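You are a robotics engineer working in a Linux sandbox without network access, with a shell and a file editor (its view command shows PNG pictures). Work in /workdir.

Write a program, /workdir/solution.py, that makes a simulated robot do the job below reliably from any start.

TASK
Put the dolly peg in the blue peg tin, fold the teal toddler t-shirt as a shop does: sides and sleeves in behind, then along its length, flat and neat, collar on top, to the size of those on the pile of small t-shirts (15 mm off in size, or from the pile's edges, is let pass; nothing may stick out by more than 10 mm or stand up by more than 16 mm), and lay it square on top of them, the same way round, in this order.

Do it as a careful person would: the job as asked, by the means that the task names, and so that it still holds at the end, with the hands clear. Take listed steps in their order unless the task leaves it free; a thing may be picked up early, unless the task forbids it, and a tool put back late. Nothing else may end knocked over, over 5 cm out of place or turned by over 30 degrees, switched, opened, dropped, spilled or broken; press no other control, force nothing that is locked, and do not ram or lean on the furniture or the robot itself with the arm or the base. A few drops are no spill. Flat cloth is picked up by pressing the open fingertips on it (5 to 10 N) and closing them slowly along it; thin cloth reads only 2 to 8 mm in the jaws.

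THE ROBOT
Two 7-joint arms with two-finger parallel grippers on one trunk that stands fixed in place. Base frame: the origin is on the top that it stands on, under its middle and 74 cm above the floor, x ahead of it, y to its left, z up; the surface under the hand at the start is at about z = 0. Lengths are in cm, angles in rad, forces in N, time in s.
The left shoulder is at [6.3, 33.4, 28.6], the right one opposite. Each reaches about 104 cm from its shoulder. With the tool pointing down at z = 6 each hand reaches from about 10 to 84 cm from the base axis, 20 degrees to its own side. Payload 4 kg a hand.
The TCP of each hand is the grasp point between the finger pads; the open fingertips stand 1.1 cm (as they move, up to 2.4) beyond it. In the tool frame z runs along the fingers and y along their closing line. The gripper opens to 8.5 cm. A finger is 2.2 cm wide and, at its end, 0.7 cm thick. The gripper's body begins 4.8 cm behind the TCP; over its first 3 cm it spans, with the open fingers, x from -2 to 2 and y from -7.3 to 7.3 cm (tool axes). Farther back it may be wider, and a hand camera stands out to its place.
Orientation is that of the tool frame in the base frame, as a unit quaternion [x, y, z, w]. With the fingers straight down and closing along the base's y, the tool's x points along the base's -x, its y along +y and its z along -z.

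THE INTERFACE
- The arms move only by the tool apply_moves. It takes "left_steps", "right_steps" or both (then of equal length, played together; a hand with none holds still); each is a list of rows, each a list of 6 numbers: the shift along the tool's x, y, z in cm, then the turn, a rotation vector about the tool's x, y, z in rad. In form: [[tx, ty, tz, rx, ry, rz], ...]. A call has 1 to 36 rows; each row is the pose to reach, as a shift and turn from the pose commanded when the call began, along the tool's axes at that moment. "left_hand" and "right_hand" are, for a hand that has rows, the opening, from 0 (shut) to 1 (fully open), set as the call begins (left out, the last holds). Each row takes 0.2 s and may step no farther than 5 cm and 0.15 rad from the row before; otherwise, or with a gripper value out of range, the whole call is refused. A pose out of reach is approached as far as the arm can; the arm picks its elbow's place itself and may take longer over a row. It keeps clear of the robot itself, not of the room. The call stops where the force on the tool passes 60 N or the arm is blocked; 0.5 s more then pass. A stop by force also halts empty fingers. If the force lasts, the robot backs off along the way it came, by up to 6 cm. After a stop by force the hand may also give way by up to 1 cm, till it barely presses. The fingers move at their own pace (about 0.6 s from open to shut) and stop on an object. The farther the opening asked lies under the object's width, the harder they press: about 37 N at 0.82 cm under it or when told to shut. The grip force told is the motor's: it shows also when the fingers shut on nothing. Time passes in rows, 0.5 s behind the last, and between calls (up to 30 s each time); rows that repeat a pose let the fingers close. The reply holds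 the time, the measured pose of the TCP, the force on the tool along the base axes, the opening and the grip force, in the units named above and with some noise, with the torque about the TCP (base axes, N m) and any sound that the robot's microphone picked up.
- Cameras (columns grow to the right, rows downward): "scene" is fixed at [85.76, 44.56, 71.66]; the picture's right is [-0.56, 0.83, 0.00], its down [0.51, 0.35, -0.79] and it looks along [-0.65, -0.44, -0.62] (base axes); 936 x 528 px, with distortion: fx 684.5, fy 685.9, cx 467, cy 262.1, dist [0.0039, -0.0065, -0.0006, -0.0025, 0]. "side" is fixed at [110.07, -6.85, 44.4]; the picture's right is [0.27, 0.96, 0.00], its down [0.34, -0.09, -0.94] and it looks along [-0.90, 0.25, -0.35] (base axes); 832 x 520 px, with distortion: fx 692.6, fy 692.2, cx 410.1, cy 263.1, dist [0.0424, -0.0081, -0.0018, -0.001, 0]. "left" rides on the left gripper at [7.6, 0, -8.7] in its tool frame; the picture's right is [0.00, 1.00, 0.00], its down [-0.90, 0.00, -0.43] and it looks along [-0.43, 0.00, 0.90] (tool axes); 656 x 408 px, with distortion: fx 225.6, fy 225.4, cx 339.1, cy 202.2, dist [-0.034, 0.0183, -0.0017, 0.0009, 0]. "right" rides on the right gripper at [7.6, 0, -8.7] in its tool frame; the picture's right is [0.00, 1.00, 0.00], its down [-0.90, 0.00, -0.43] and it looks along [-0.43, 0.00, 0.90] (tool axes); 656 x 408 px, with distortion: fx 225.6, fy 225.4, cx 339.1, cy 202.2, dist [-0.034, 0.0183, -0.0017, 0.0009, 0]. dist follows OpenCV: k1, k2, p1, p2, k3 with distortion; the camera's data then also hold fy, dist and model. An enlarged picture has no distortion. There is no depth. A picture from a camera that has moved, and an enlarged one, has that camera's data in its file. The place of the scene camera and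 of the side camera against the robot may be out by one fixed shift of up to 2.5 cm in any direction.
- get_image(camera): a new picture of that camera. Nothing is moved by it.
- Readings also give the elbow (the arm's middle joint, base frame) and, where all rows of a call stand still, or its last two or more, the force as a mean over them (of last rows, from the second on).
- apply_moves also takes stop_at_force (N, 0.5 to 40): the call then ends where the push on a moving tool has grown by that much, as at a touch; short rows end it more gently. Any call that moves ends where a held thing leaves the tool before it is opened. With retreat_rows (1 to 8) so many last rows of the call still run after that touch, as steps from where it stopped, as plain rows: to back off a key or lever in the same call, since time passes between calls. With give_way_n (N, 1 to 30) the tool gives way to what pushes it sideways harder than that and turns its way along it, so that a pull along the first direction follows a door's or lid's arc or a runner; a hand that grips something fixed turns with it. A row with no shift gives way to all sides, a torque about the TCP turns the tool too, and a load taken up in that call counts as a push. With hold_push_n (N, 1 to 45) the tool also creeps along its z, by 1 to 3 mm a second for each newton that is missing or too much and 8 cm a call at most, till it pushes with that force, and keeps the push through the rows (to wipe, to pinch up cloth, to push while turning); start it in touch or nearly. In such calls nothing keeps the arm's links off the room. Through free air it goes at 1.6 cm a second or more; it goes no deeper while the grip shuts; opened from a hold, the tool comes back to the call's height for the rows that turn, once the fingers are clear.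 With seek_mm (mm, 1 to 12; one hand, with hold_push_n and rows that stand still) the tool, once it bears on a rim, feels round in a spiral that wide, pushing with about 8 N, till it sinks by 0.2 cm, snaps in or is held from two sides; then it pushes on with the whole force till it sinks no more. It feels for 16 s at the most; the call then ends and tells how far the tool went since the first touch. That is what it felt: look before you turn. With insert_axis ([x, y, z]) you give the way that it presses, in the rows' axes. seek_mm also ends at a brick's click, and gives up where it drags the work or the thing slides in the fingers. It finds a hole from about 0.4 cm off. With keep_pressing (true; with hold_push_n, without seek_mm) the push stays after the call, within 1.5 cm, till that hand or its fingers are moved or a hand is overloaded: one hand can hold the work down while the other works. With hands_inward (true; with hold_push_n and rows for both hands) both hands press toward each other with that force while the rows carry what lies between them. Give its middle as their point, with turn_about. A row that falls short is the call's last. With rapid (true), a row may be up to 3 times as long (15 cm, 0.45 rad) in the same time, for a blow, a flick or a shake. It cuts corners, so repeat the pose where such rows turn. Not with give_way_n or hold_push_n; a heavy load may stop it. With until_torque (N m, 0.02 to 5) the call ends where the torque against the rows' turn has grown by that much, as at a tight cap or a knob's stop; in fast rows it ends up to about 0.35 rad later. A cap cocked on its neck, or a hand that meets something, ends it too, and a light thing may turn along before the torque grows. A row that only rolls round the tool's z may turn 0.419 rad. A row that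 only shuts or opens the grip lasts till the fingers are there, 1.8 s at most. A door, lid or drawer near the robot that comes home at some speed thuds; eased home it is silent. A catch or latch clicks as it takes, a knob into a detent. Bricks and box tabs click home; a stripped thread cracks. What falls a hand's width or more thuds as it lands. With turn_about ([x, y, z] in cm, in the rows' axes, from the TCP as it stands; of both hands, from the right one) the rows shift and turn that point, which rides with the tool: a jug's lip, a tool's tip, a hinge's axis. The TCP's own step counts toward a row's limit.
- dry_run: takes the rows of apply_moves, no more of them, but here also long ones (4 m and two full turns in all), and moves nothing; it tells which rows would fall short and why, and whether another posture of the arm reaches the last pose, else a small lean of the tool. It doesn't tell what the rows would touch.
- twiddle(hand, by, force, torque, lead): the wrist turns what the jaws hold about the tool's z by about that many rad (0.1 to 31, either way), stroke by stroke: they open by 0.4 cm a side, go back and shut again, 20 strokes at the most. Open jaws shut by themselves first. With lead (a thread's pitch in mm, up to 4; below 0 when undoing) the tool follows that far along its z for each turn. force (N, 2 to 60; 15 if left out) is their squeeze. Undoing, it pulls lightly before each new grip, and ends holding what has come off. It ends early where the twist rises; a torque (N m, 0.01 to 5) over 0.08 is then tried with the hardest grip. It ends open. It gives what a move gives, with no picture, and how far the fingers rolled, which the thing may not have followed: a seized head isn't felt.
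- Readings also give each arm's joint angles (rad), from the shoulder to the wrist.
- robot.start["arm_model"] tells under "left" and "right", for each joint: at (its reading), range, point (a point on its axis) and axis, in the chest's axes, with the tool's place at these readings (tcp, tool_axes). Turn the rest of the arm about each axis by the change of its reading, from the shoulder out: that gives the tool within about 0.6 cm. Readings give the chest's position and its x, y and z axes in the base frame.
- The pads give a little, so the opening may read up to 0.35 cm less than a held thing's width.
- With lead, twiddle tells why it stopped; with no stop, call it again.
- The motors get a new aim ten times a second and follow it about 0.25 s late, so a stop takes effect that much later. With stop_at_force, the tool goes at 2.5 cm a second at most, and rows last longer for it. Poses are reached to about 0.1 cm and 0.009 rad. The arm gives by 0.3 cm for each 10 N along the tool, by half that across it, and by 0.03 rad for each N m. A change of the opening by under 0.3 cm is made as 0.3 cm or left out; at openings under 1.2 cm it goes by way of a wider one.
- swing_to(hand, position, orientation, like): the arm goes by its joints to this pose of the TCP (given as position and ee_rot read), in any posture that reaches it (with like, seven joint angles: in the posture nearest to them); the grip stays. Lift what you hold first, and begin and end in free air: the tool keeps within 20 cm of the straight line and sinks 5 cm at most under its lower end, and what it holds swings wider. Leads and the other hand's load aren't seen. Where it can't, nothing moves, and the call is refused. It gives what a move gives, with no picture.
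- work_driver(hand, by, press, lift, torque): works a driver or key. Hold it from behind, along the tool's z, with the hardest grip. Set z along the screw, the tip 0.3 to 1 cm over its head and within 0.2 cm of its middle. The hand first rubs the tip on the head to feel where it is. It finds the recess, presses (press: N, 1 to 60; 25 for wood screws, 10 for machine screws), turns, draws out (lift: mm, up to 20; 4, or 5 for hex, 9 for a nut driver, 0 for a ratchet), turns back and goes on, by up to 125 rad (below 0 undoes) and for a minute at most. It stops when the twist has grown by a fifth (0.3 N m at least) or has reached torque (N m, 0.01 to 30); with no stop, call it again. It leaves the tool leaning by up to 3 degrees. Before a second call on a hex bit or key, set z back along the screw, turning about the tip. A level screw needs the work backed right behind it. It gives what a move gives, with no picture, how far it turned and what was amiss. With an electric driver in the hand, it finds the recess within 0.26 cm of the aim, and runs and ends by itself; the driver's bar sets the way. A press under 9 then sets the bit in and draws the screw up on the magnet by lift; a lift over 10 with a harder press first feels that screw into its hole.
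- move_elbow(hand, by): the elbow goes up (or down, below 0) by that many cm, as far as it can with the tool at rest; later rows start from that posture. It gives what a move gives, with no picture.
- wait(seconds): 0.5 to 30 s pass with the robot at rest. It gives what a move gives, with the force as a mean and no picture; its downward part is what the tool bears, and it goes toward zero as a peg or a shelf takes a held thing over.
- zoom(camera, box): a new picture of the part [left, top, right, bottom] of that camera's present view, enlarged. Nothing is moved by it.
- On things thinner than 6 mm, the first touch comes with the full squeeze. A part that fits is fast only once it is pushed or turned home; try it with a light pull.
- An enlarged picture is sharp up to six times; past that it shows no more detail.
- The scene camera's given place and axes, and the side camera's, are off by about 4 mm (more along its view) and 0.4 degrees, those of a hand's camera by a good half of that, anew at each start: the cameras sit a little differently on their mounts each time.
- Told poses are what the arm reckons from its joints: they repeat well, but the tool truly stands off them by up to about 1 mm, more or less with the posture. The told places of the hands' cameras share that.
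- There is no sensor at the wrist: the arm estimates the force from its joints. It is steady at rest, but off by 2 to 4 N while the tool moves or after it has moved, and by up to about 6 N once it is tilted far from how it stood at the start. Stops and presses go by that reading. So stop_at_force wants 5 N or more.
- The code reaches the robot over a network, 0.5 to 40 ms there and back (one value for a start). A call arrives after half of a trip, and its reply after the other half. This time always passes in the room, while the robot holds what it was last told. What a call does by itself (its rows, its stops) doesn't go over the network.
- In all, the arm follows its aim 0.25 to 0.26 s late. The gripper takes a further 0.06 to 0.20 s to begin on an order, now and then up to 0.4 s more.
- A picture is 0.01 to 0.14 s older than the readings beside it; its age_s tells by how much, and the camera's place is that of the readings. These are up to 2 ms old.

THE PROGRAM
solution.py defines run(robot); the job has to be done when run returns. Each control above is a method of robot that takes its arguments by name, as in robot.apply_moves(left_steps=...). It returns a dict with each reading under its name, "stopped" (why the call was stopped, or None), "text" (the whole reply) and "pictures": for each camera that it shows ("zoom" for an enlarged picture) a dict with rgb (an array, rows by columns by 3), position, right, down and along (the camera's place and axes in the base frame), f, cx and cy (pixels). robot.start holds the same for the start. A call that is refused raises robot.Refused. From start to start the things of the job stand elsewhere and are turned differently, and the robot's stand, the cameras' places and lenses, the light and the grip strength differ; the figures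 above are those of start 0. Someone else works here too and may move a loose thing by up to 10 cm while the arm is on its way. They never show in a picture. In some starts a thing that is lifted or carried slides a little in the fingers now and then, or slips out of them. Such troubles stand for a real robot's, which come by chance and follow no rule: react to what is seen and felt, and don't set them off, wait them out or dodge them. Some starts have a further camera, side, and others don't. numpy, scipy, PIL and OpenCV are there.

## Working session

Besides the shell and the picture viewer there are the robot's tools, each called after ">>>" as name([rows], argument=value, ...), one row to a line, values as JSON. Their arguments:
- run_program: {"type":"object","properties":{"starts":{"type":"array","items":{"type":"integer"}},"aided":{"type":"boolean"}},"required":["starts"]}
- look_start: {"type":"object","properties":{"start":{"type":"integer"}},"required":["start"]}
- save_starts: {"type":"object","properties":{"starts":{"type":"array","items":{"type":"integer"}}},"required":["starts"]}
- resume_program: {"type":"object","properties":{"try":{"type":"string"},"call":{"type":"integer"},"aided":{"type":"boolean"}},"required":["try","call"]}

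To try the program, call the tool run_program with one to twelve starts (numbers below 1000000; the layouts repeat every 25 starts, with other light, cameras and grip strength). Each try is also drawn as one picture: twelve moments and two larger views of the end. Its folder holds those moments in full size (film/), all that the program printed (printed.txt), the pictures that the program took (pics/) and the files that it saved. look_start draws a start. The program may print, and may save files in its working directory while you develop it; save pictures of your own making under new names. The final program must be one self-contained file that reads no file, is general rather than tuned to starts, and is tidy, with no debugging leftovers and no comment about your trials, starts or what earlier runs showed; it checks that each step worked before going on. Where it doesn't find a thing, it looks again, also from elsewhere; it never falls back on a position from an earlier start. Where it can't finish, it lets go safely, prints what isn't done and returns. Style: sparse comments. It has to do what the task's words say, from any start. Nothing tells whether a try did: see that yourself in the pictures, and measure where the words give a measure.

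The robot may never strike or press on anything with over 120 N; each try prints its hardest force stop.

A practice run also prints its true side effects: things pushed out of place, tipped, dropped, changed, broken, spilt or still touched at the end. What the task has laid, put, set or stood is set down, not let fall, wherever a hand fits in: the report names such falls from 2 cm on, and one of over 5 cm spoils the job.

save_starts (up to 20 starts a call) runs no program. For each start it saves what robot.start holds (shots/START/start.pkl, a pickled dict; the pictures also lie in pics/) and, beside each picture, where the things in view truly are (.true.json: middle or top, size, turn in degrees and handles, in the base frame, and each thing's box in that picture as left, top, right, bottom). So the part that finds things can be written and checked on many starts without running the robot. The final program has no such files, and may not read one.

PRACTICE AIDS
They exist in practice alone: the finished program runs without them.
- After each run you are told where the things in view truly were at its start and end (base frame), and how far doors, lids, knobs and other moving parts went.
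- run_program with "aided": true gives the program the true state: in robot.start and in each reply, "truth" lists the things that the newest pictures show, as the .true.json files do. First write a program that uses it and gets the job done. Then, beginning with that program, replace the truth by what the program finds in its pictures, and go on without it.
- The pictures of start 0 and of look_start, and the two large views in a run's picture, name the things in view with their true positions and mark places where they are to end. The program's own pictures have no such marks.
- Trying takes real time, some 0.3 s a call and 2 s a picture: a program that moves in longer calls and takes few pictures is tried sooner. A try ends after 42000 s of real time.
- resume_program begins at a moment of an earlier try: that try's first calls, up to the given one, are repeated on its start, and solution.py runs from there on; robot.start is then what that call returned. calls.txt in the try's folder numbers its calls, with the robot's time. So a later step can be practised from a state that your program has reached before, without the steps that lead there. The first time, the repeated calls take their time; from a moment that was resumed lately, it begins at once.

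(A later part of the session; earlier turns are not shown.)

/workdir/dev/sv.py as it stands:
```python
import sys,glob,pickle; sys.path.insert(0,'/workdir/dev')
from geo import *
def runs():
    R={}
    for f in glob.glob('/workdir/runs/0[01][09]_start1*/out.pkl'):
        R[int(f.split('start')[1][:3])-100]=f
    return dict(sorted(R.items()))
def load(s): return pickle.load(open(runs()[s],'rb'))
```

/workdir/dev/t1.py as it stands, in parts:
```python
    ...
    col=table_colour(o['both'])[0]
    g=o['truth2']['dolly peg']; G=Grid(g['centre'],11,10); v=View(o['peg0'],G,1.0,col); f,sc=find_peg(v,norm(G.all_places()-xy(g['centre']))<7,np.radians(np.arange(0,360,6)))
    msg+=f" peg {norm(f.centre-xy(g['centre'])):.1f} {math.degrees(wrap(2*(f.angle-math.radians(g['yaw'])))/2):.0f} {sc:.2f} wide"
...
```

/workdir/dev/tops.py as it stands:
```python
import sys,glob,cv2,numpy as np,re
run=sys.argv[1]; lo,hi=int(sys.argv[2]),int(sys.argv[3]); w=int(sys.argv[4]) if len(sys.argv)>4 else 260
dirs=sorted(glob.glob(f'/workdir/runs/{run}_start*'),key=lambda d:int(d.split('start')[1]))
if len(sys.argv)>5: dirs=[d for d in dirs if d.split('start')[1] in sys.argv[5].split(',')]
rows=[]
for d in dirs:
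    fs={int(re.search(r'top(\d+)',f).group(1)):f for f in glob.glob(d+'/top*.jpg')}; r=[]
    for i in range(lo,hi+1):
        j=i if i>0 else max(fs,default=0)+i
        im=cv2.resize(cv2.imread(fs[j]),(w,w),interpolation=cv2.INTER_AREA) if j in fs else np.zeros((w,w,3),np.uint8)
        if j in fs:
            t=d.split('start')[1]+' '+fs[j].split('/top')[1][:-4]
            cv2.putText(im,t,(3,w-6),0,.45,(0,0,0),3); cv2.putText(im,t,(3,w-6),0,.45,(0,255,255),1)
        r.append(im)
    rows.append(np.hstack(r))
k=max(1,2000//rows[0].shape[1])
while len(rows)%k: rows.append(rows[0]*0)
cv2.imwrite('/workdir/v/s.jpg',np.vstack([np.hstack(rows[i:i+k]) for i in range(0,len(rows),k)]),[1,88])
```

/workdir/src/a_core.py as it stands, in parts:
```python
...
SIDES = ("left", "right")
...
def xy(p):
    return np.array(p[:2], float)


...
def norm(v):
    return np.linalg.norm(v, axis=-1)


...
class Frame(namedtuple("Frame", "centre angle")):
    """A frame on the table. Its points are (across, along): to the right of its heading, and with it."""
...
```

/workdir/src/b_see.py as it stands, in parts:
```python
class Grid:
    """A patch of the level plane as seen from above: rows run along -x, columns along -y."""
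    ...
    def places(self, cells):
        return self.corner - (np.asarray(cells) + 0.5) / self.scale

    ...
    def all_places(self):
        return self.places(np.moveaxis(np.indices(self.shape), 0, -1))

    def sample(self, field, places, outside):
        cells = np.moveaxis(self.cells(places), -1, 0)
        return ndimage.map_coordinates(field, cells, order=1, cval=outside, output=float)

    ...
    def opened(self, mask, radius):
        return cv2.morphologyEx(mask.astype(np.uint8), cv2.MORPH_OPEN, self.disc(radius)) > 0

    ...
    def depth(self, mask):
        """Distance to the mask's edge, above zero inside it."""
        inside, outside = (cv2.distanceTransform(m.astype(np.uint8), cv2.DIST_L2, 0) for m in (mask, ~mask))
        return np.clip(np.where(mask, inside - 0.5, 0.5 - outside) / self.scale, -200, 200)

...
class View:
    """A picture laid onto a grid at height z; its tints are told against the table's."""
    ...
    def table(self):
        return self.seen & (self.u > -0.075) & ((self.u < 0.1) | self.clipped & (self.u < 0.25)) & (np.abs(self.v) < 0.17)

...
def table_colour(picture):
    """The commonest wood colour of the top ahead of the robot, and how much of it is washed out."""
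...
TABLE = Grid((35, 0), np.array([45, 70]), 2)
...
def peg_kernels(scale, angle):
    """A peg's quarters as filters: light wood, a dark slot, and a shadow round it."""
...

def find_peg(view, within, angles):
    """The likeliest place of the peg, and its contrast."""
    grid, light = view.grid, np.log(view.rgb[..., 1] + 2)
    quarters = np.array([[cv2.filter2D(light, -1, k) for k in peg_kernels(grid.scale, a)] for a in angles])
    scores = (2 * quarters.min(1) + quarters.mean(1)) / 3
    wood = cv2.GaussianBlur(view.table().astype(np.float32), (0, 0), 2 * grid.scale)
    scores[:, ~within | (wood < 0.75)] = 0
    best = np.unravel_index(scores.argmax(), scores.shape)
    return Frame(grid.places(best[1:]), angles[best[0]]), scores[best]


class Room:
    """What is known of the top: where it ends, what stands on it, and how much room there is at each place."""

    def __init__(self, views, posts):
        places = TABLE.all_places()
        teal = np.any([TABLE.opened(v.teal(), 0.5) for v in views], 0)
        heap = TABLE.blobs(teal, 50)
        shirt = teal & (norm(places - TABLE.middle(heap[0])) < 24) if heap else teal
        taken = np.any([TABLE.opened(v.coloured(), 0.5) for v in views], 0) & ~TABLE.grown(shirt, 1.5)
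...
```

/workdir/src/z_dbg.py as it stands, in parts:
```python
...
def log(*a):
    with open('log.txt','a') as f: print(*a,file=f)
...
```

View /workdir/v/s.jpg

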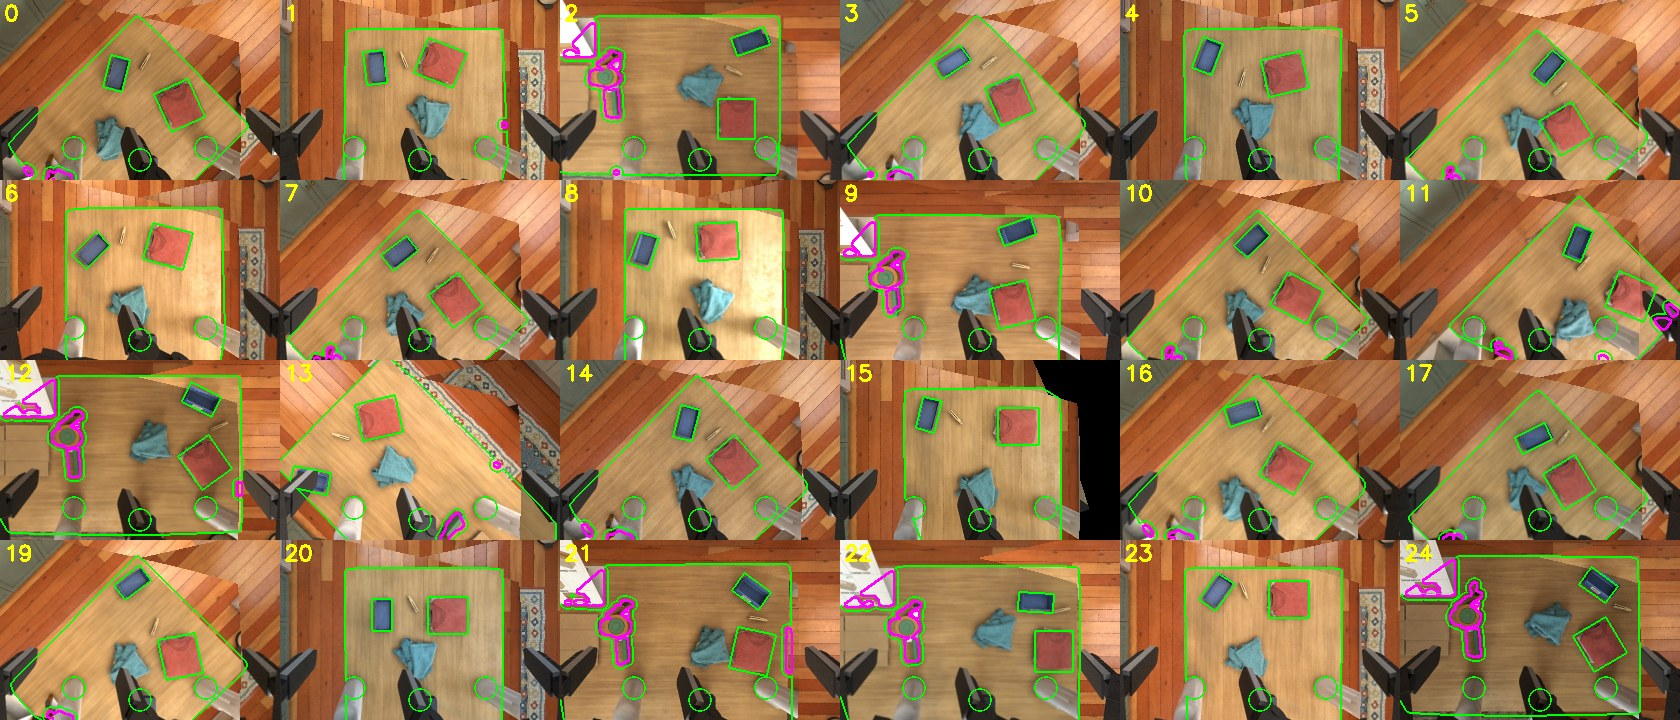

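```bash
cd /workdir; grep -hE "press|shut" runs/011_start27/log.txt runs/011_start102/log.txt runs/011_start227/log.txt | cut -c1-190; grep -h "^area" runs/011_start*/log.txt runs/012*/log.txt | cut -c1-22 | sort | uniq | awk '$4>5'; grep -l "print [1-9][0-9]" runs/*/log.txt
cat > /tmp/t3.py <<'EOF'
import sys,time; sys.path.insert(0,'/workdir/dev')
import sv
exec(open('/workdir/src/a_core.py').read()+open('/workdir/src/b_see.py').read())
for l in list(sv.runs())[:8]:
    o=sv.load(l)
    print(l,[(k,np.round(table_colour(o[k])[0],2).tolist()) for k in ('a_left','b_left','a_right','b_right','both','peg1')])
EOF
python3 /tmp/t3.py
```

```text
[   34r  23.9s] press  | l [42.0, 48.1, 28.0] w8.53 g0.0 F[1.7, 0.4, 2.4] | r [33.6, 8.6, 2.6] w2.97 g0.0 F[-0.2, -1.5, 5.1]
[   66r  25.8s] shut  | l [42.0, 48.1, 28.0] w8.53 g0.0 F[1.8, 0.5, 2.3] | r [33.6, 8.7, 2.7] w0.41 g21.7 F[0.8, -0.5, 4.2]
[  473r  47.1s] press  | l [41.2, 26.9, 2.6] w2.97 g0.2 F[0.9, 0.9, 7.2] | r [42.6, -10.8, 2.7] w3.0 g0.4 F[-0.8, 0.6, 7.8]
[  697r  52.6s] shut  | l [41.2, 26.9, 2.7] w0.43 g5.9 F[0.7, 0.2, 10.2] | r [42.8, -10.6, 2.8] w0.49 g21.7 F[1.3, 0.2, 8.3]
[  989r  71.8s] press  | l [34.3, 29.5, 2.6] w3.0 g0.3 F[2.8, 2.6, 4.7] | r [59.7, 17.0, 2.7] w3.05 g0.0 F[-0.7, -0.1, 4.1]
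[ 1107r  77.3s] shut  | l [34.3, 29.5, 2.6] w0.32 g21.6 F[1.5, 2.0, 5.7] | r [59.7, 17.0, 2.7] w0.32 g3.3 F[-0.2, 1.3, 3.7]
[ 1398r  99.8s] press  | l [29.6, -3.4, 2.7] w2.0 g0.2 F[-0.1, 3.9, 11.7] | r [57.2, -4.3, 2.6] w2.0 g0.4 F[-2.2, -0.7, 6.2]
[ 1537r 105.3s] shut  | l [29.8, -3.4, 2.7] w0.32 g8.3 F[2.3, 2.7, 10.9] | r [57.2, -4.2, 2.7] w0.27 g4.5 F[-1.8, 2.1, 5.5]
[ 1781r 125.3s] press  | l [63.2, 16.0, 2.6] w2.05 g0.4 F[1.1, 0.8, 4.4] | r [58.5, -5.8, 2.6] w1.97 g0.0 F[-0.6, -0.7, 5.5]
[ 1877r 130.9s] shut  | l [63.2, 15.9, 2.6] w0.0 g1.6 F[1.6, 0.0, 4.0] | r [58.5, -5.8, 2.6] w0.35 g8.4 F[-0.7, 1.1, 5.8]
[ 2033r 149.9s] press  | l [36.5, 16.1, 2.8] w2.05 g0.3 F[1.9, 0.9, 11.8] | r [51.0, -7.7, 2.6] w2.0 g0.1 F[-2.2, -1.6, 5.3]
[ 2156r 155.4s] shut  | l [36.5, 15.9, 2.8] w0.35 g5.4 F[1.3, -1.1, 10.5] | r [51.1, -7.6, 2.6] w0.27 g3.2 F[-0.4, -0.5, 5.1]
[ 2373r 173.1s] press  | l [19.1, 11.8, 2.8] w2.13 g1.9 F[0.0, -0.1, 20.7] | r [36.7, -5.7, 2.8] w2.05 g0.1 F[0.6, -0.1, 7.2]
[ 2471r 178.6s] shut  | l [19.4, 11.6, 2.8] w0.51 g5.0 F[2.6, -2.7, 19.1] | r [36.7, -5.6, 2.8] w0.24 g4.8 F[0.3, 1.0, 7.3]
[ 2505r 191.9s] press  | l [41.7, -0.0, 11.9] w3.0 g0.0 F[0.0, 9.6, -5.4] | r [40.4, -9.9, 14.0] w3.05 g0.0 F[0.8, -9.5, 8.2]
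[ 2506r 193.0s] shut  | l [41.7, -0.0, 11.9] w0.0 g18.1 F[-0.1, 9.9, -5.6] | r [40.4, -9.9, 14.0] w0.0 g15.9 F[1.1, -9.7, 8.6]
[ 2538r 205.6s] press  | l [31.8, 20.2, 2.7] w3.05 g1.0 F[-0.8, 1.1, 12.5] | r [19.6, 12.3, 2.8] w3.08 g0.0 F[0.0, -0.3, 7.5]
[ 2630r 211.1s] shut  | l [31.7, 20.1, 2.8] w0.51 g4.7 F[-1.6, -1.5, 14.6] | r [19.7, 12.4, 2.9] w0.35 g21.5 F[0.3, 0.1, 10.2]
[   37r  23.7s] press  | l [42.0, 47.9, 28.1] w8.53 g0.1 F[0.7, -0.4, -0.8] | r [33.7, 8.7, 2.6] w3.02 g0.3 F[-1.9, -1.3, 4.2]
[   76r  25.9s] shut  | l [42.0, 47.9, 28.1] w8.53 g0.0 F[0.6, -0.4, -0.9] | r [33.7, 8.7, 2.7] w0.4 g29.7 F[-0.3, -0.5, 4.2]
[  495r  47.6s] press  | l [34.1, 24.0, 2.5] w2.99 g0.5 F[-0.6, 0.8, 1.8] | r [42.5, -10.5, 2.8] w3.13 g0.6 F[-1.0, -0.3, 5.4]
[  670r  53.2s] shut  | l [34.1, 24.1, 2.5] w0.36 g10.1 F[-0.2, -0.4, 2.1] | r [42.6, -10.4, 2.9] w0.5 g29.6 F[1.6, 0.8, 7.3]
[  936r  72.3s] press  | l [31.9, 28.2, 2.5] w3.02 g0.2 F[0.3, 0.2, 2.8] | r [58.6, 18.1, 2.7] w2.99 g0.3 F[0.1, -0.6, 4.9]
[ 1075r  77.8s] shut  | l [31.9, 28.2, 2.5] w0.36 g9.3 F[-0.6, -1.8, 3.6] | r [58.6, 18.1, 2.8] w0.4 g9.3 F[0.5, -0.1, 5.6]
[ 1333r 100.3s] press  | l [25.3, 23.2, 2.8] w2.05 g0.5 F[-0.4, -2.7, 19.4] | r [45.3, 23.1, 2.9] w1.94 g0.1 F[-2.1, -1.0, 5.7]
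[ 1462r 105.8s] shut  | l [25.3, 23.2, 2.7] w0.25 g6.4 F[-0.7, -2.2, 11.2] | r [45.3, 23.0, 2.9] w0.22 g10.1 F[-1.3, -0.1, 6.2]
[ 1783r 132.4s] press  | l [20.6, 15.7, 2.7] w2.02 g0.5 F[-2.1, -0.9, 10.3] | r [44.7, 14.4, 2.7] w2.02 g0.1 F[-1.7, 0.0, 3.4]
[ 1884r 137.9s] shut  | l [20.7, 15.7, 2.7] w0.36 g8.4 F[-0.1, -2.8, 9.1] | r [44.8, 14.3, 2.7] w0.14 g6.1 F[-2.4, -0.5, 3.2]
[ 2069r 159.6s] press  | l [46.4, 5.6, 2.8] w2.05 g0.2 F[-0.3, -0.4, 8.7] | r [60.4, 2.4, 2.7] w1.94 g0.1 F[-2.1, 0.1, 4.1]
[ 2238r 165.1s] shut  | l [46.4, 5.7, 2.8] w0.29 g7.8 F[-0.4, 0.6, 9.2] | r [60.4, 2.4, 2.7] w0.29 g9.8 F[-1.1, 1.6, 4.3]
[ 2401r 182.8s] press  | l [47.9, 23.5, 2.7] w1.94 g0.0 F[-1.5, -2.4, 3.4] | r [32.7, 17.1, 2.9] w1.91 g1.2 F[-1.4, 0.1, 10.1]
[ 2487r 188.3s] shut  | l [48.0, 23.6, 2.7] w0.0 g1.2 F[-1.5, -2.0, 2.8] | r [32.7, 17.2, 2.8] w0.36 g29.9 F[-1.2, 0.1, 10.6]
[ 2593r 203.5s] press  | l [34.6, 13.0, 2.6] w3.31 g6.8 F[2.6, 11.9, 2.6] | r [45.0, 4.7, 4.1] w2.99 g0.3 F[-5.3, -9.6, 26.4]
[ 2614r 205.0s] shut  | l [34.4, 12.8, 2.8] w1.3 g25.9 F[-1.3, 8.8, 8.3] | r [44.9, 4.8, 4.3] w0.0 g0.1 F[-6.5, -11.2, 30.5]
[ 2701r 216.3s] press  | l [49.3, 19.6, 2.5] w2.92 g6.5 F[-12.7, -5.4, 6.9] | r [56.3, 7.1, 4.1] w2.99 g0.1 F[8.9, 5.7, 32.8]
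[ 2754r 221.8s] shut  | l [49.4, 19.6, 2.6] w0.68 g4.7 F[-14.0, -4.6, 8.8] | r [56.3, 7.1, 4.2] w0.0 g22.6 F[10.1, 6.9, 33.6]
[   32r  22.8s] press  | l [41.9, 47.9, 27.9] w8.51 g0.0 F[-1.5, 0.5, 0.1] | r [33.6, 8.9, 2.6] w3.07 g0.0 F[1.3, -0.1, 2.4]
[   66r  24.9s] shut  | l [41.9, 47.9, 27.9] w8.51 g0.1 F[-1.5, 0.5, 0.2] | r [33.6, 8.9, 2.7] w0.41 g29.8 F[0.7, 0.4, 4.0]
[  422r  44.1s] press  | l [42.0, 26.0, 2.5] w3.03 g0.1 F[1.0, 1.3, 3.6] | r [42.6, -10.8, 2.7] w3.03 g1.1 F[-1.5, -1.2, 5.8]
[  618r  49.6s] shut  | l [42.0, 25.9, 2.6] w0.37 g11.3 F[-0.5, 1.0, 5.6] | r [42.6, -10.8, 2.8] w0.44 g29.7 F[0.2, -0.4, 7.1]
[  878r  66.0s] press  | l [33.0, 28.6, 2.5] w2.96 g0.0 F[-0.3, 1.1, 2.8] | r [48.3, 20.0, 2.7] w3.0 g0.0 F[1.6, 0.6, 1.7]
[ 1019r  71.5s] shut  | l [33.1, 28.6, 2.6] w0.33 g30.0 F[0.4, 2.4, 6.7] | r [48.3, 20.0, 2.7] w0.33 g11.5 F[0.2, 0.6, 4.0]
[ 1309r  92.8s] press  | l [37.9, 32.7, 2.7] w4.03 g0.9 F[-1.3, 2.0, 6.4] | r [52.5, 17.7, 2.6] w4.03 g0.1 F[1.0, -0.3, 1.8]
[ 1460r  98.3s] shut  | l [37.9, 32.6, 2.9] w0.37 g29.1 F[-1.7, -1.9, 10.3] | r [52.5, 17.7, 2.7] w0.3 g4.6 F[0.8, 0.3, 3.4]
[ 1735r 118.5s] press  | l [42.7, 29.9, 2.5] w4.03 g0.5 F[-1.5, 1.7, 3.4] | r [65.2, 12.1, 3.0] w4.0 g0.1 F[0.4, 1.1, 5.0]
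[ 1760r 119.6s] shut  | l [42.7, 29.9, 2.6] w0.37 g30.0 F[-1.6, 0.1, 6.6] | r [65.2, 12.0, 3.0] w0.37 g29.6 F[0.2, 0.5, 4.7]
[ 1994r 140.3s] press  | l [64.1, 13.0, 2.5] w4.03 g0.5 F[-1.3, 2.2, 1.2] | r [48.9, -12.2, 2.6] w4.07 g0.5 F[0.1, 0.3, 3.0]
[ 2010r 141.4s] shut  | l [64.2, 13.0, 2.6] w0.37 g29.7 F[-2.3, 1.4, 3.7] | r [48.9, -12.1, 2.8] w0.37 g30.1 F[1.0, -0.8, 5.6]
[ 2096r 154.8s] press  | l [48.9, 29.0, 2.4] w4.07 g0.2 F[-1.3, 2.9, 2.2] | r [24.8, 15.3, 2.6] w4.07 g0.1 F[-0.8, -1.5, 0.6]
[ 2122r 155.9s] shut  | l [48.9, 29.0, 2.6] w0.22 g29.8 F[-1.4, 1.0, 3.3] | r [24.9, 15.3, 2.7] w0.3 g30.1 F[-0.9, -2.0, 3.2]
[ 2340r 171.4s] press  | l [52.0, 28.4, 2.6] w3.07 g1.0 F[7.0, 12.1, 2.5] | r [62.3, 18.5, 3.3] w2.96 g0.8 F[-10.2, -12.2, 11.7]
[ 2364r 172.5s] shut  | l [51.9, 28.4, 2.7] w0.15 g29.9 F[6.2, 11.2, 6.0] | r [62.3, 18.6, 3.3] w0.0 g24.3 F[-10.3, -13.0, 9.4]
[ 2453r 188.0s] press  | l [27.2, 4.0, 2.5] w5.11 g3.1 F[6.0, 20.6, 5.1] | r [37.1, -7.0, 2.6] w5.03 g0.1 F[-7.2, -15.2, 10.5]
[ 2475r 189.5s] shut  | l [27.2, 3.9, 2.8] w0.3 g25.5 F[8.7, 18.1, 8.4] | r [37.1, -7.0, 2.7] w0.18 g29.6 F[-9.7, -14.5, 12.2]
area 823 print 62 [[33
area 956 print 64 [[46
runs/011_start202/log.txt
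runs/011_start77/log.txt
0 [('a_left', [-0.28999999165534973, -0.49000000953674316, 131.63999938964844]), ('b_left', [-0.28999999165534973, -0.5, 132.0500030517578]), ('a_right', [-0.27000001072883606, -0.5, 155.50999450683594]), ('b_right', [-0.27000001072883606, -0.5, 138.8800048828125]), ('both', [-0.28999999165534973, -0.47999998927116394, 150.0800018310547]), ('peg1', [-0.2800000011920929, -0.4699999988079071, 121.0])]
1 [('a_left', [-0.25999999046325684, -0.4399999976158142, 149.55999755859375]), ('b_left', [-0.25, -0.41999998688697815, 161.4499969482422]), ('a_right', [-0.23000000417232513, -0.4399999976158142, 167.00999450683594]), ('b_right', [-0.23000000417232513, -0.4300000071525574, 168.8300018310547]), ('both', [-0.25999999046325684, -0.44999998807907104, 152.0500030517578]), ('peg1', [-0.25999999046325684, -0.44999998807907104, 149.94000244140625])]
2 [('a_left', [-0.28999999165534973, -0.46000000834465027, 128.0]), ('b_left', [-0.2800000011920929, -0.44999998807907104, 120.9000015258789]), ('a_right', [-0.28999999165534973, -0.4399999976158142, 162.3699951171875]), ('b_right', [-0.28999999165534973, -0.4399999976158142, 143.57000732421875]), ('both', [-0.28999999165534973, -0.4399999976158142, 147.83999633789062]), ('peg1', [-0.30000001192092896, -0.4300000071525574, 126.62000274658203])]
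3 [('a_left', [-0.20999999344348907, -0.3700000047683716, 155.0399932861328]), ('b_left', [-0.20999999344348907, -0.3799999952316284, 147.2899932861328]), ('a_right', [-0.27000001072883606, -0.4399999976158142, 145.75]), ('b_right', [-0.27000001072883606, -0.4399999976158142, 144.2899932861328]), ('both', [-0.20999999344348907, -0.3799999952316284, 150.32000732421875]), ('peg1', [-0.20999999344348907, -0.3700000047683716, 139.6300048828125])]
4 [('a_left', [-0.20000000298023224, -0.36000001430511475, 142.49000549316406]), ('b_left', [-0.1899999976158142, -0.3499999940395355, 159.4499969482422]), ('a_right', [-0.2800000011920929, -0.4300000071525574, 148.6199951171875]), ('b_right', [-0.27000001072883606, -0.41999998688697815, 144.17999267578125]), ('both', [-0.20000000298023224, -0.36000001430511475, 165.6199951171875]), ('peg1', [-0.20000000298023224, -0.36000001430511475, 156.0500030517578])]
5 [('a_left', [-0.25, -0.4300000071525574, 146.19000244140625]), ('b_left', [-0.23999999463558197, -0.4300000071525574, 156.0800018310547]), ('a_right', [-0.2800000011920929, -0.46000000834465027, 152.72999572753906]), ('b_right', [-0.2800000011920929, -0.4699999988079071, 149.9199981689453]), ('both', [-0.2800000011920929, -0.46000000834465027, 157.44000244140625]), ('peg1', [-0.27000001072883606, -0.44999998807907104, 142.6300048828125])]
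6 [('a_left', [-0.2800000011920929, -0.44999998807907104, 172.11000061035156]), ('b_left', [-0.27000001072883606, -0.4099999964237213, 153.9199981689453]), ('a_right', [-0.25999999046325684, -0.46000000834465027, 138.80999755859375]), ('b_right', [-0.25999999046325684, -0.44999998807907104, 140.6199951171875]), ('both', [-0.28999999165534973, -0.46000000834465027, 166.05999755859375]), ('peg1', [-0.28999999165534973, -0.46000000834465027, 151.02999877929688])]
7 [('a_left', [-0.2800000011920929, -0.4300000071525574, 141.52000427246094]), ('b_left', [-0.2800000011920929, -0.4399999976158142, 141.9199981689453]), ('a_right', [-0.27000001072883606, -0.4000000059604645, 145.44000244140625]), ('b_right', [-0.27000001072883606, -0.4000000059604645, 145.69000244140625]), ('both', [-0.2800000011920929, -0.4399999976158142, 134.08999633789062]), ('peg1', [-0.27000001072883606, -0.4300000071525574, 130.5500030517578])]grep: runs/012*/log.txt: No such file or directory
```

```bash
cd /workdir; cat > /tmp/t4.py <<'EOF'
import sys,time; sys.path.insert(0,'/workdir/dev')
import sv
exec(open('/workdir/src/a_core.py').read()+open('/workdir/src/b_see.py').read())
ims=[]
for l in (0,2,4,6,12,13,15,24):
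    o=sv.load(l); T=o['truth']; cams=[s for s in SIDES if table_colour(o['a_'+s])[1]<0.3]
    pics=[o[k+'_'+s] for k in 'ab' for s in cams]
    V=[View(p,TABLE,1.0,table_colour(p)[0]) for p in pics]; R=Room(V,[(0,0),(6,33),(6,-33)])
    G=Grid((40,0),np.array([35,55]),4); inside=TABLE.sample(np.minimum(np.minimum(R.inside,R.to_low),R.to_others),G.all_places(),-9)>0.5
    row=[]
    for q in pics:
        v=View(q,G,1.0,table_colour(q)[0]); f,sc=find_peg(v,inside,np.radians(np.arange(0,360,15)))
        for c in (f.centre,xy(T['dolly peg']['centre'])):
            im=View(q,Grid(c,10,10),1.0,(0,0,1)).rgb[:,:,::-1].astype(np.uint8).copy(); cv2.putText(im,f'{l} {sc:.2f} {c.round()}',(2,14),0,.45,(0,255,255),1); row.append(im)
    while len(row)<8: row.append(row[0]*0)
    ims.append(np.hstack(row))
cv2.imwrite('/workdir/v/s.jpg',np.vstack(ims),[1,88])
EOF
python3 /tmp/t4.py
```

```text
(no output)
```

View /workdir/v/s.jpg

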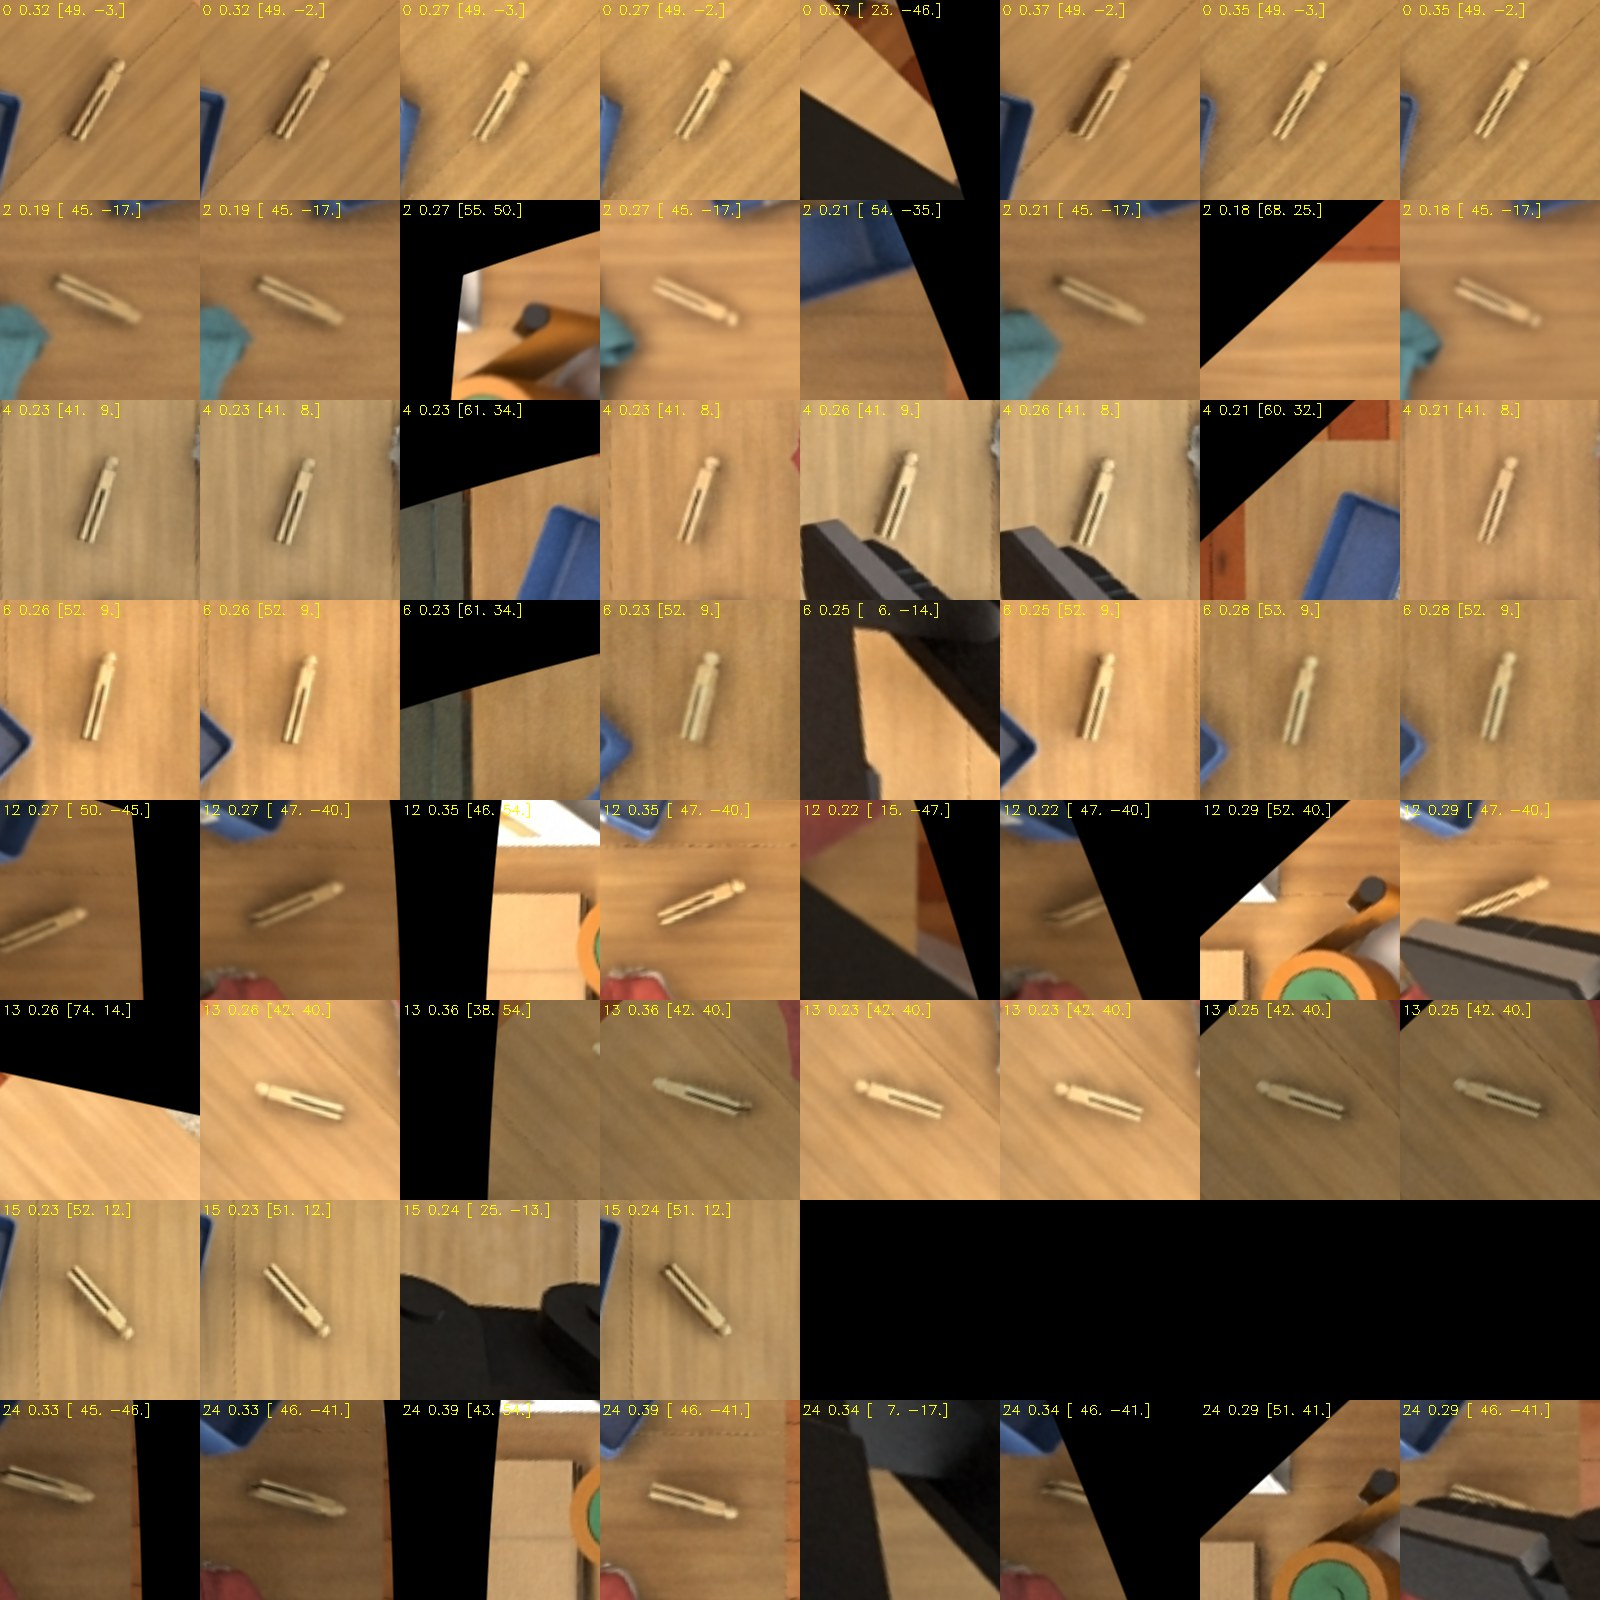

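```bash
cd /workdir; python3 - <<'EOF'
s=open('src/b_see.py').read()
a=s.index('def find_peg'); b=s.index('class Room')
s=s[:a]+'''def find_peg(views, within, angles):
    """The likeliest place of the peg in views on one grid, and its contrast."""
    grid = views[0].grid
    kernels = [list(peg_kernels(grid.scale, a)) for a in angles]
    scores, count = 0, 1e-3
    for view in views:
        light, wood = np.log(view.rgb[..., 1] + 2), view.table().astype(np.float32)
        share, ground = (cv2.GaussianBlur(f, (0, 0), 2 * grid.scale) for f in (wood, wood * light))
        light = np.clip(light - ground / (share + 1e-3), -0.7, 0.4)
        quarters = np.array([[cv2.filter2D(light, -1, k) for k in four] for four in kernels])
        clear = (share > 0.7) & (grid.depth(grid.opened(~view.seen | (view.light < 0.3), 0.5)) < -2.5)
        scores, count = scores + clear * (2 * quarters.min(1) + quarters.mean(1)) / 3, count + clear
    scores = scores * within / np.maximum(count, 0.6 * len(views))
    best = np.unravel_index(scores.argmax(), scores.shape)
    return Frame(grid.places(best[1:]), angles[best[0]]), scores[best]


'''+s[b:]
open('src/b_see.py','w').write(s)
EOF
cat > /tmp/t5.py <<'EOF'
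import sys,time; sys.path.insert(0,'/workdir/dev')
import sv
exec(open('/workdir/src/a_core.py').read()+open('/workdir/src/b_see.py').read())
for l in sv.runs():
    o=sv.load(l); T=o['truth']; cams=[s for s in SIDES if table_colour(o['a_'+s])[1]<0.3]
    pics=[o[k+'_'+s] for k in 'ab' for s in cams]
    V=[View(p,TABLE,1.0,table_colour(p)[0]) for p in pics]; R=Room(V,[(0,0),(6,33),(6,-33)])
    G=Grid((40,0),np.array([35,55]),4); inside=TABLE.sample(np.minimum(np.minimum(R.inside,R.to_low),R.to_others),G.all_places(),-9)>0.5
    t=time.time(); W=[View(q,G,1.0,table_colour(q)[0]) for q in pics]; A=np.radians(np.arange(0,360,10))
    f,sc=find_peg(W,inside,A); t=time.time()-t; P=xy(T['dolly peg']['centre'])
    f2,sc2=find_peg(W,inside&(norm(G.all_places()-P)>6),A)
    col=table_colour(o['both'])[0]; g=o['truth2']['dolly peg']; G=Grid(g['centre'],11,10); v=View(o['peg0'],G,1.0,col); f3,s3=find_peg([v],True,np.radians(np.arange(0,360,6)))
    f4,s4=find_peg([v],norm(G.all_places()-P)>6,np.radians(np.arange(0,360,6)))
    G=Grid(P,12,8); v=View(o['peg1'],G,1.0,table_colour(o['peg1'])[0]); f5,s5=find_peg([v],True,np.radians(np.arange(0,360,6)))
    print(l,f'{norm(f.centre-P):.1f} {sc:.2f} other {sc2:.2f} {f2.centre.round()} {t:.1f}s zoom {norm(f3.centre-P):.1f} {s3:.2f} other {s4:.2f} hover {norm(f5.centre-P):.1f} {s5:.2f}')
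EOF
python3 /tmp/t5.py; grep -n "print 6" runs/011_start202/log.txt runs/011_start77/log.txt | cut -c1-80; python3 dev/tops.py 011 3 6 480 202,77
```

```text
0 0.6 0.21 other 0.06 [ 37. -29.] 4.9s zoom 0.4 0.48 other 0.14 hover 0.3 0.45
1 0.7 0.08 other 0.07 [62. -5.] 4.8s zoom 0.9 0.40 other 0.08 hover 0.6 0.37
2 0.4 0.10 other 0.08 [ 62. -36.] 4.7s zoom 0.5 0.44 other 0.09 hover 0.4 0.38
3 54.5 0.07 other 0.07 [ 17. -48.] 4.4s zoom 0.4 0.38 other 0.16 hover 0.5 0.40
4 0.5 0.21 other 0.05 [59. 33.] 4.6s zoom 0.5 0.39 other 0.14 hover 0.3 0.40
5 0.3 0.15 other 0.05 [35. -0.] 4.7s zoom 0.4 0.42 other 0.07 hover 0.4 0.39
6 0.2 0.10 other 0.06 [61. -9.] 4.7s zoom 0.2 0.40 other 0.09 hover 0.2 0.36
7 0.3 0.15 other 0.06 [ 13. -48.] 4.7s zoom 0.3 0.42 other 0.17 hover 0.2 0.42
8 0.2 0.12 other 0.05 [ 63. -38.] 5.0s zoom 0.3 0.44 other 0.09 hover 0.1 0.42
9 0.3 0.25 other 0.07 [ 61. -30.] 4.4s zoom 0.4 0.35 other 0.07 hover 0.2 0.37
10 0.5 0.10 other 0.05 [19. -4.] 4.8s zoom 0.5 0.38 other 0.14 hover 0.4 0.38
11 0.2 0.15 other 0.06 [ 9. -4.] 4.7s zoom 0.2 0.38 other 0.06 hover 0.3 0.41
12 0.4 0.20 other 0.08 [46. 50.] 5.0s zoom 0.4 0.47 other 0.08 hover 0.3 0.50
13 0.4 0.16 other 0.06 [ 12. -52.] 4.6s zoom 0.3 0.37 other 0.13 hover 0.4 0.40
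14 0.3 0.23 other 0.07 [ 37. -29.] 5.1s zoom 0.3 0.34 other 0.17 hover 0.1 0.36
15 0.1 0.29 other 0.11 [ 22. -39.] 2.4s zoom 0.2 0.44 other 0.07 hover 0.2 0.41
16 53.8 0.07 other 0.07 [ 17. -48.] 4.6s zoom 0.4 0.32 other 0.16 hover 0.3 0.33
17 0.2 0.20 other 0.08 [10. -5.] 4.7s zoom 0.5 0.38 other 0.07 hover 0.2 0.33
19 0.2 0.18 other 0.06 [ 13. -48.] 4.5s zoom 0.3 0.39 other 0.08 hover 0.6 0.31
20 0.3 0.22 other 0.04 [43.  0.] 4.5s zoom 0.2 0.43 other 0.11 hover 0.2 0.42
21 0.5 0.20 other 0.09 [26. 55.] 5.1s zoom 0.4 0.40 other 0.07 hover 0.4 0.42
22 0.2 0.19 other 0.06 [38. 47.] 4.8s zoom 0.5 0.50 other 0.09 hover 0.5 0.45
23 0.5 0.20 other 0.05 [ 62. -25.] 4.7s zoom 0.3 0.37 other 0.11 hover 0.4 0.36
24 0.3 0.11 other 0.07 [47. 50.] 4.7s zoom 0.5 0.37 other 0.11 hover 0.3 0.38
runs/011_start202/log.txt:44:area 823 print 62 [[33.0, 21.4, 1.1], [25.2, 15.5, 
runs/011_start77/log.txt:59:area 956 print 64 [[46.9, 33.4, 0.2], [25.2, 19.2, 0
```

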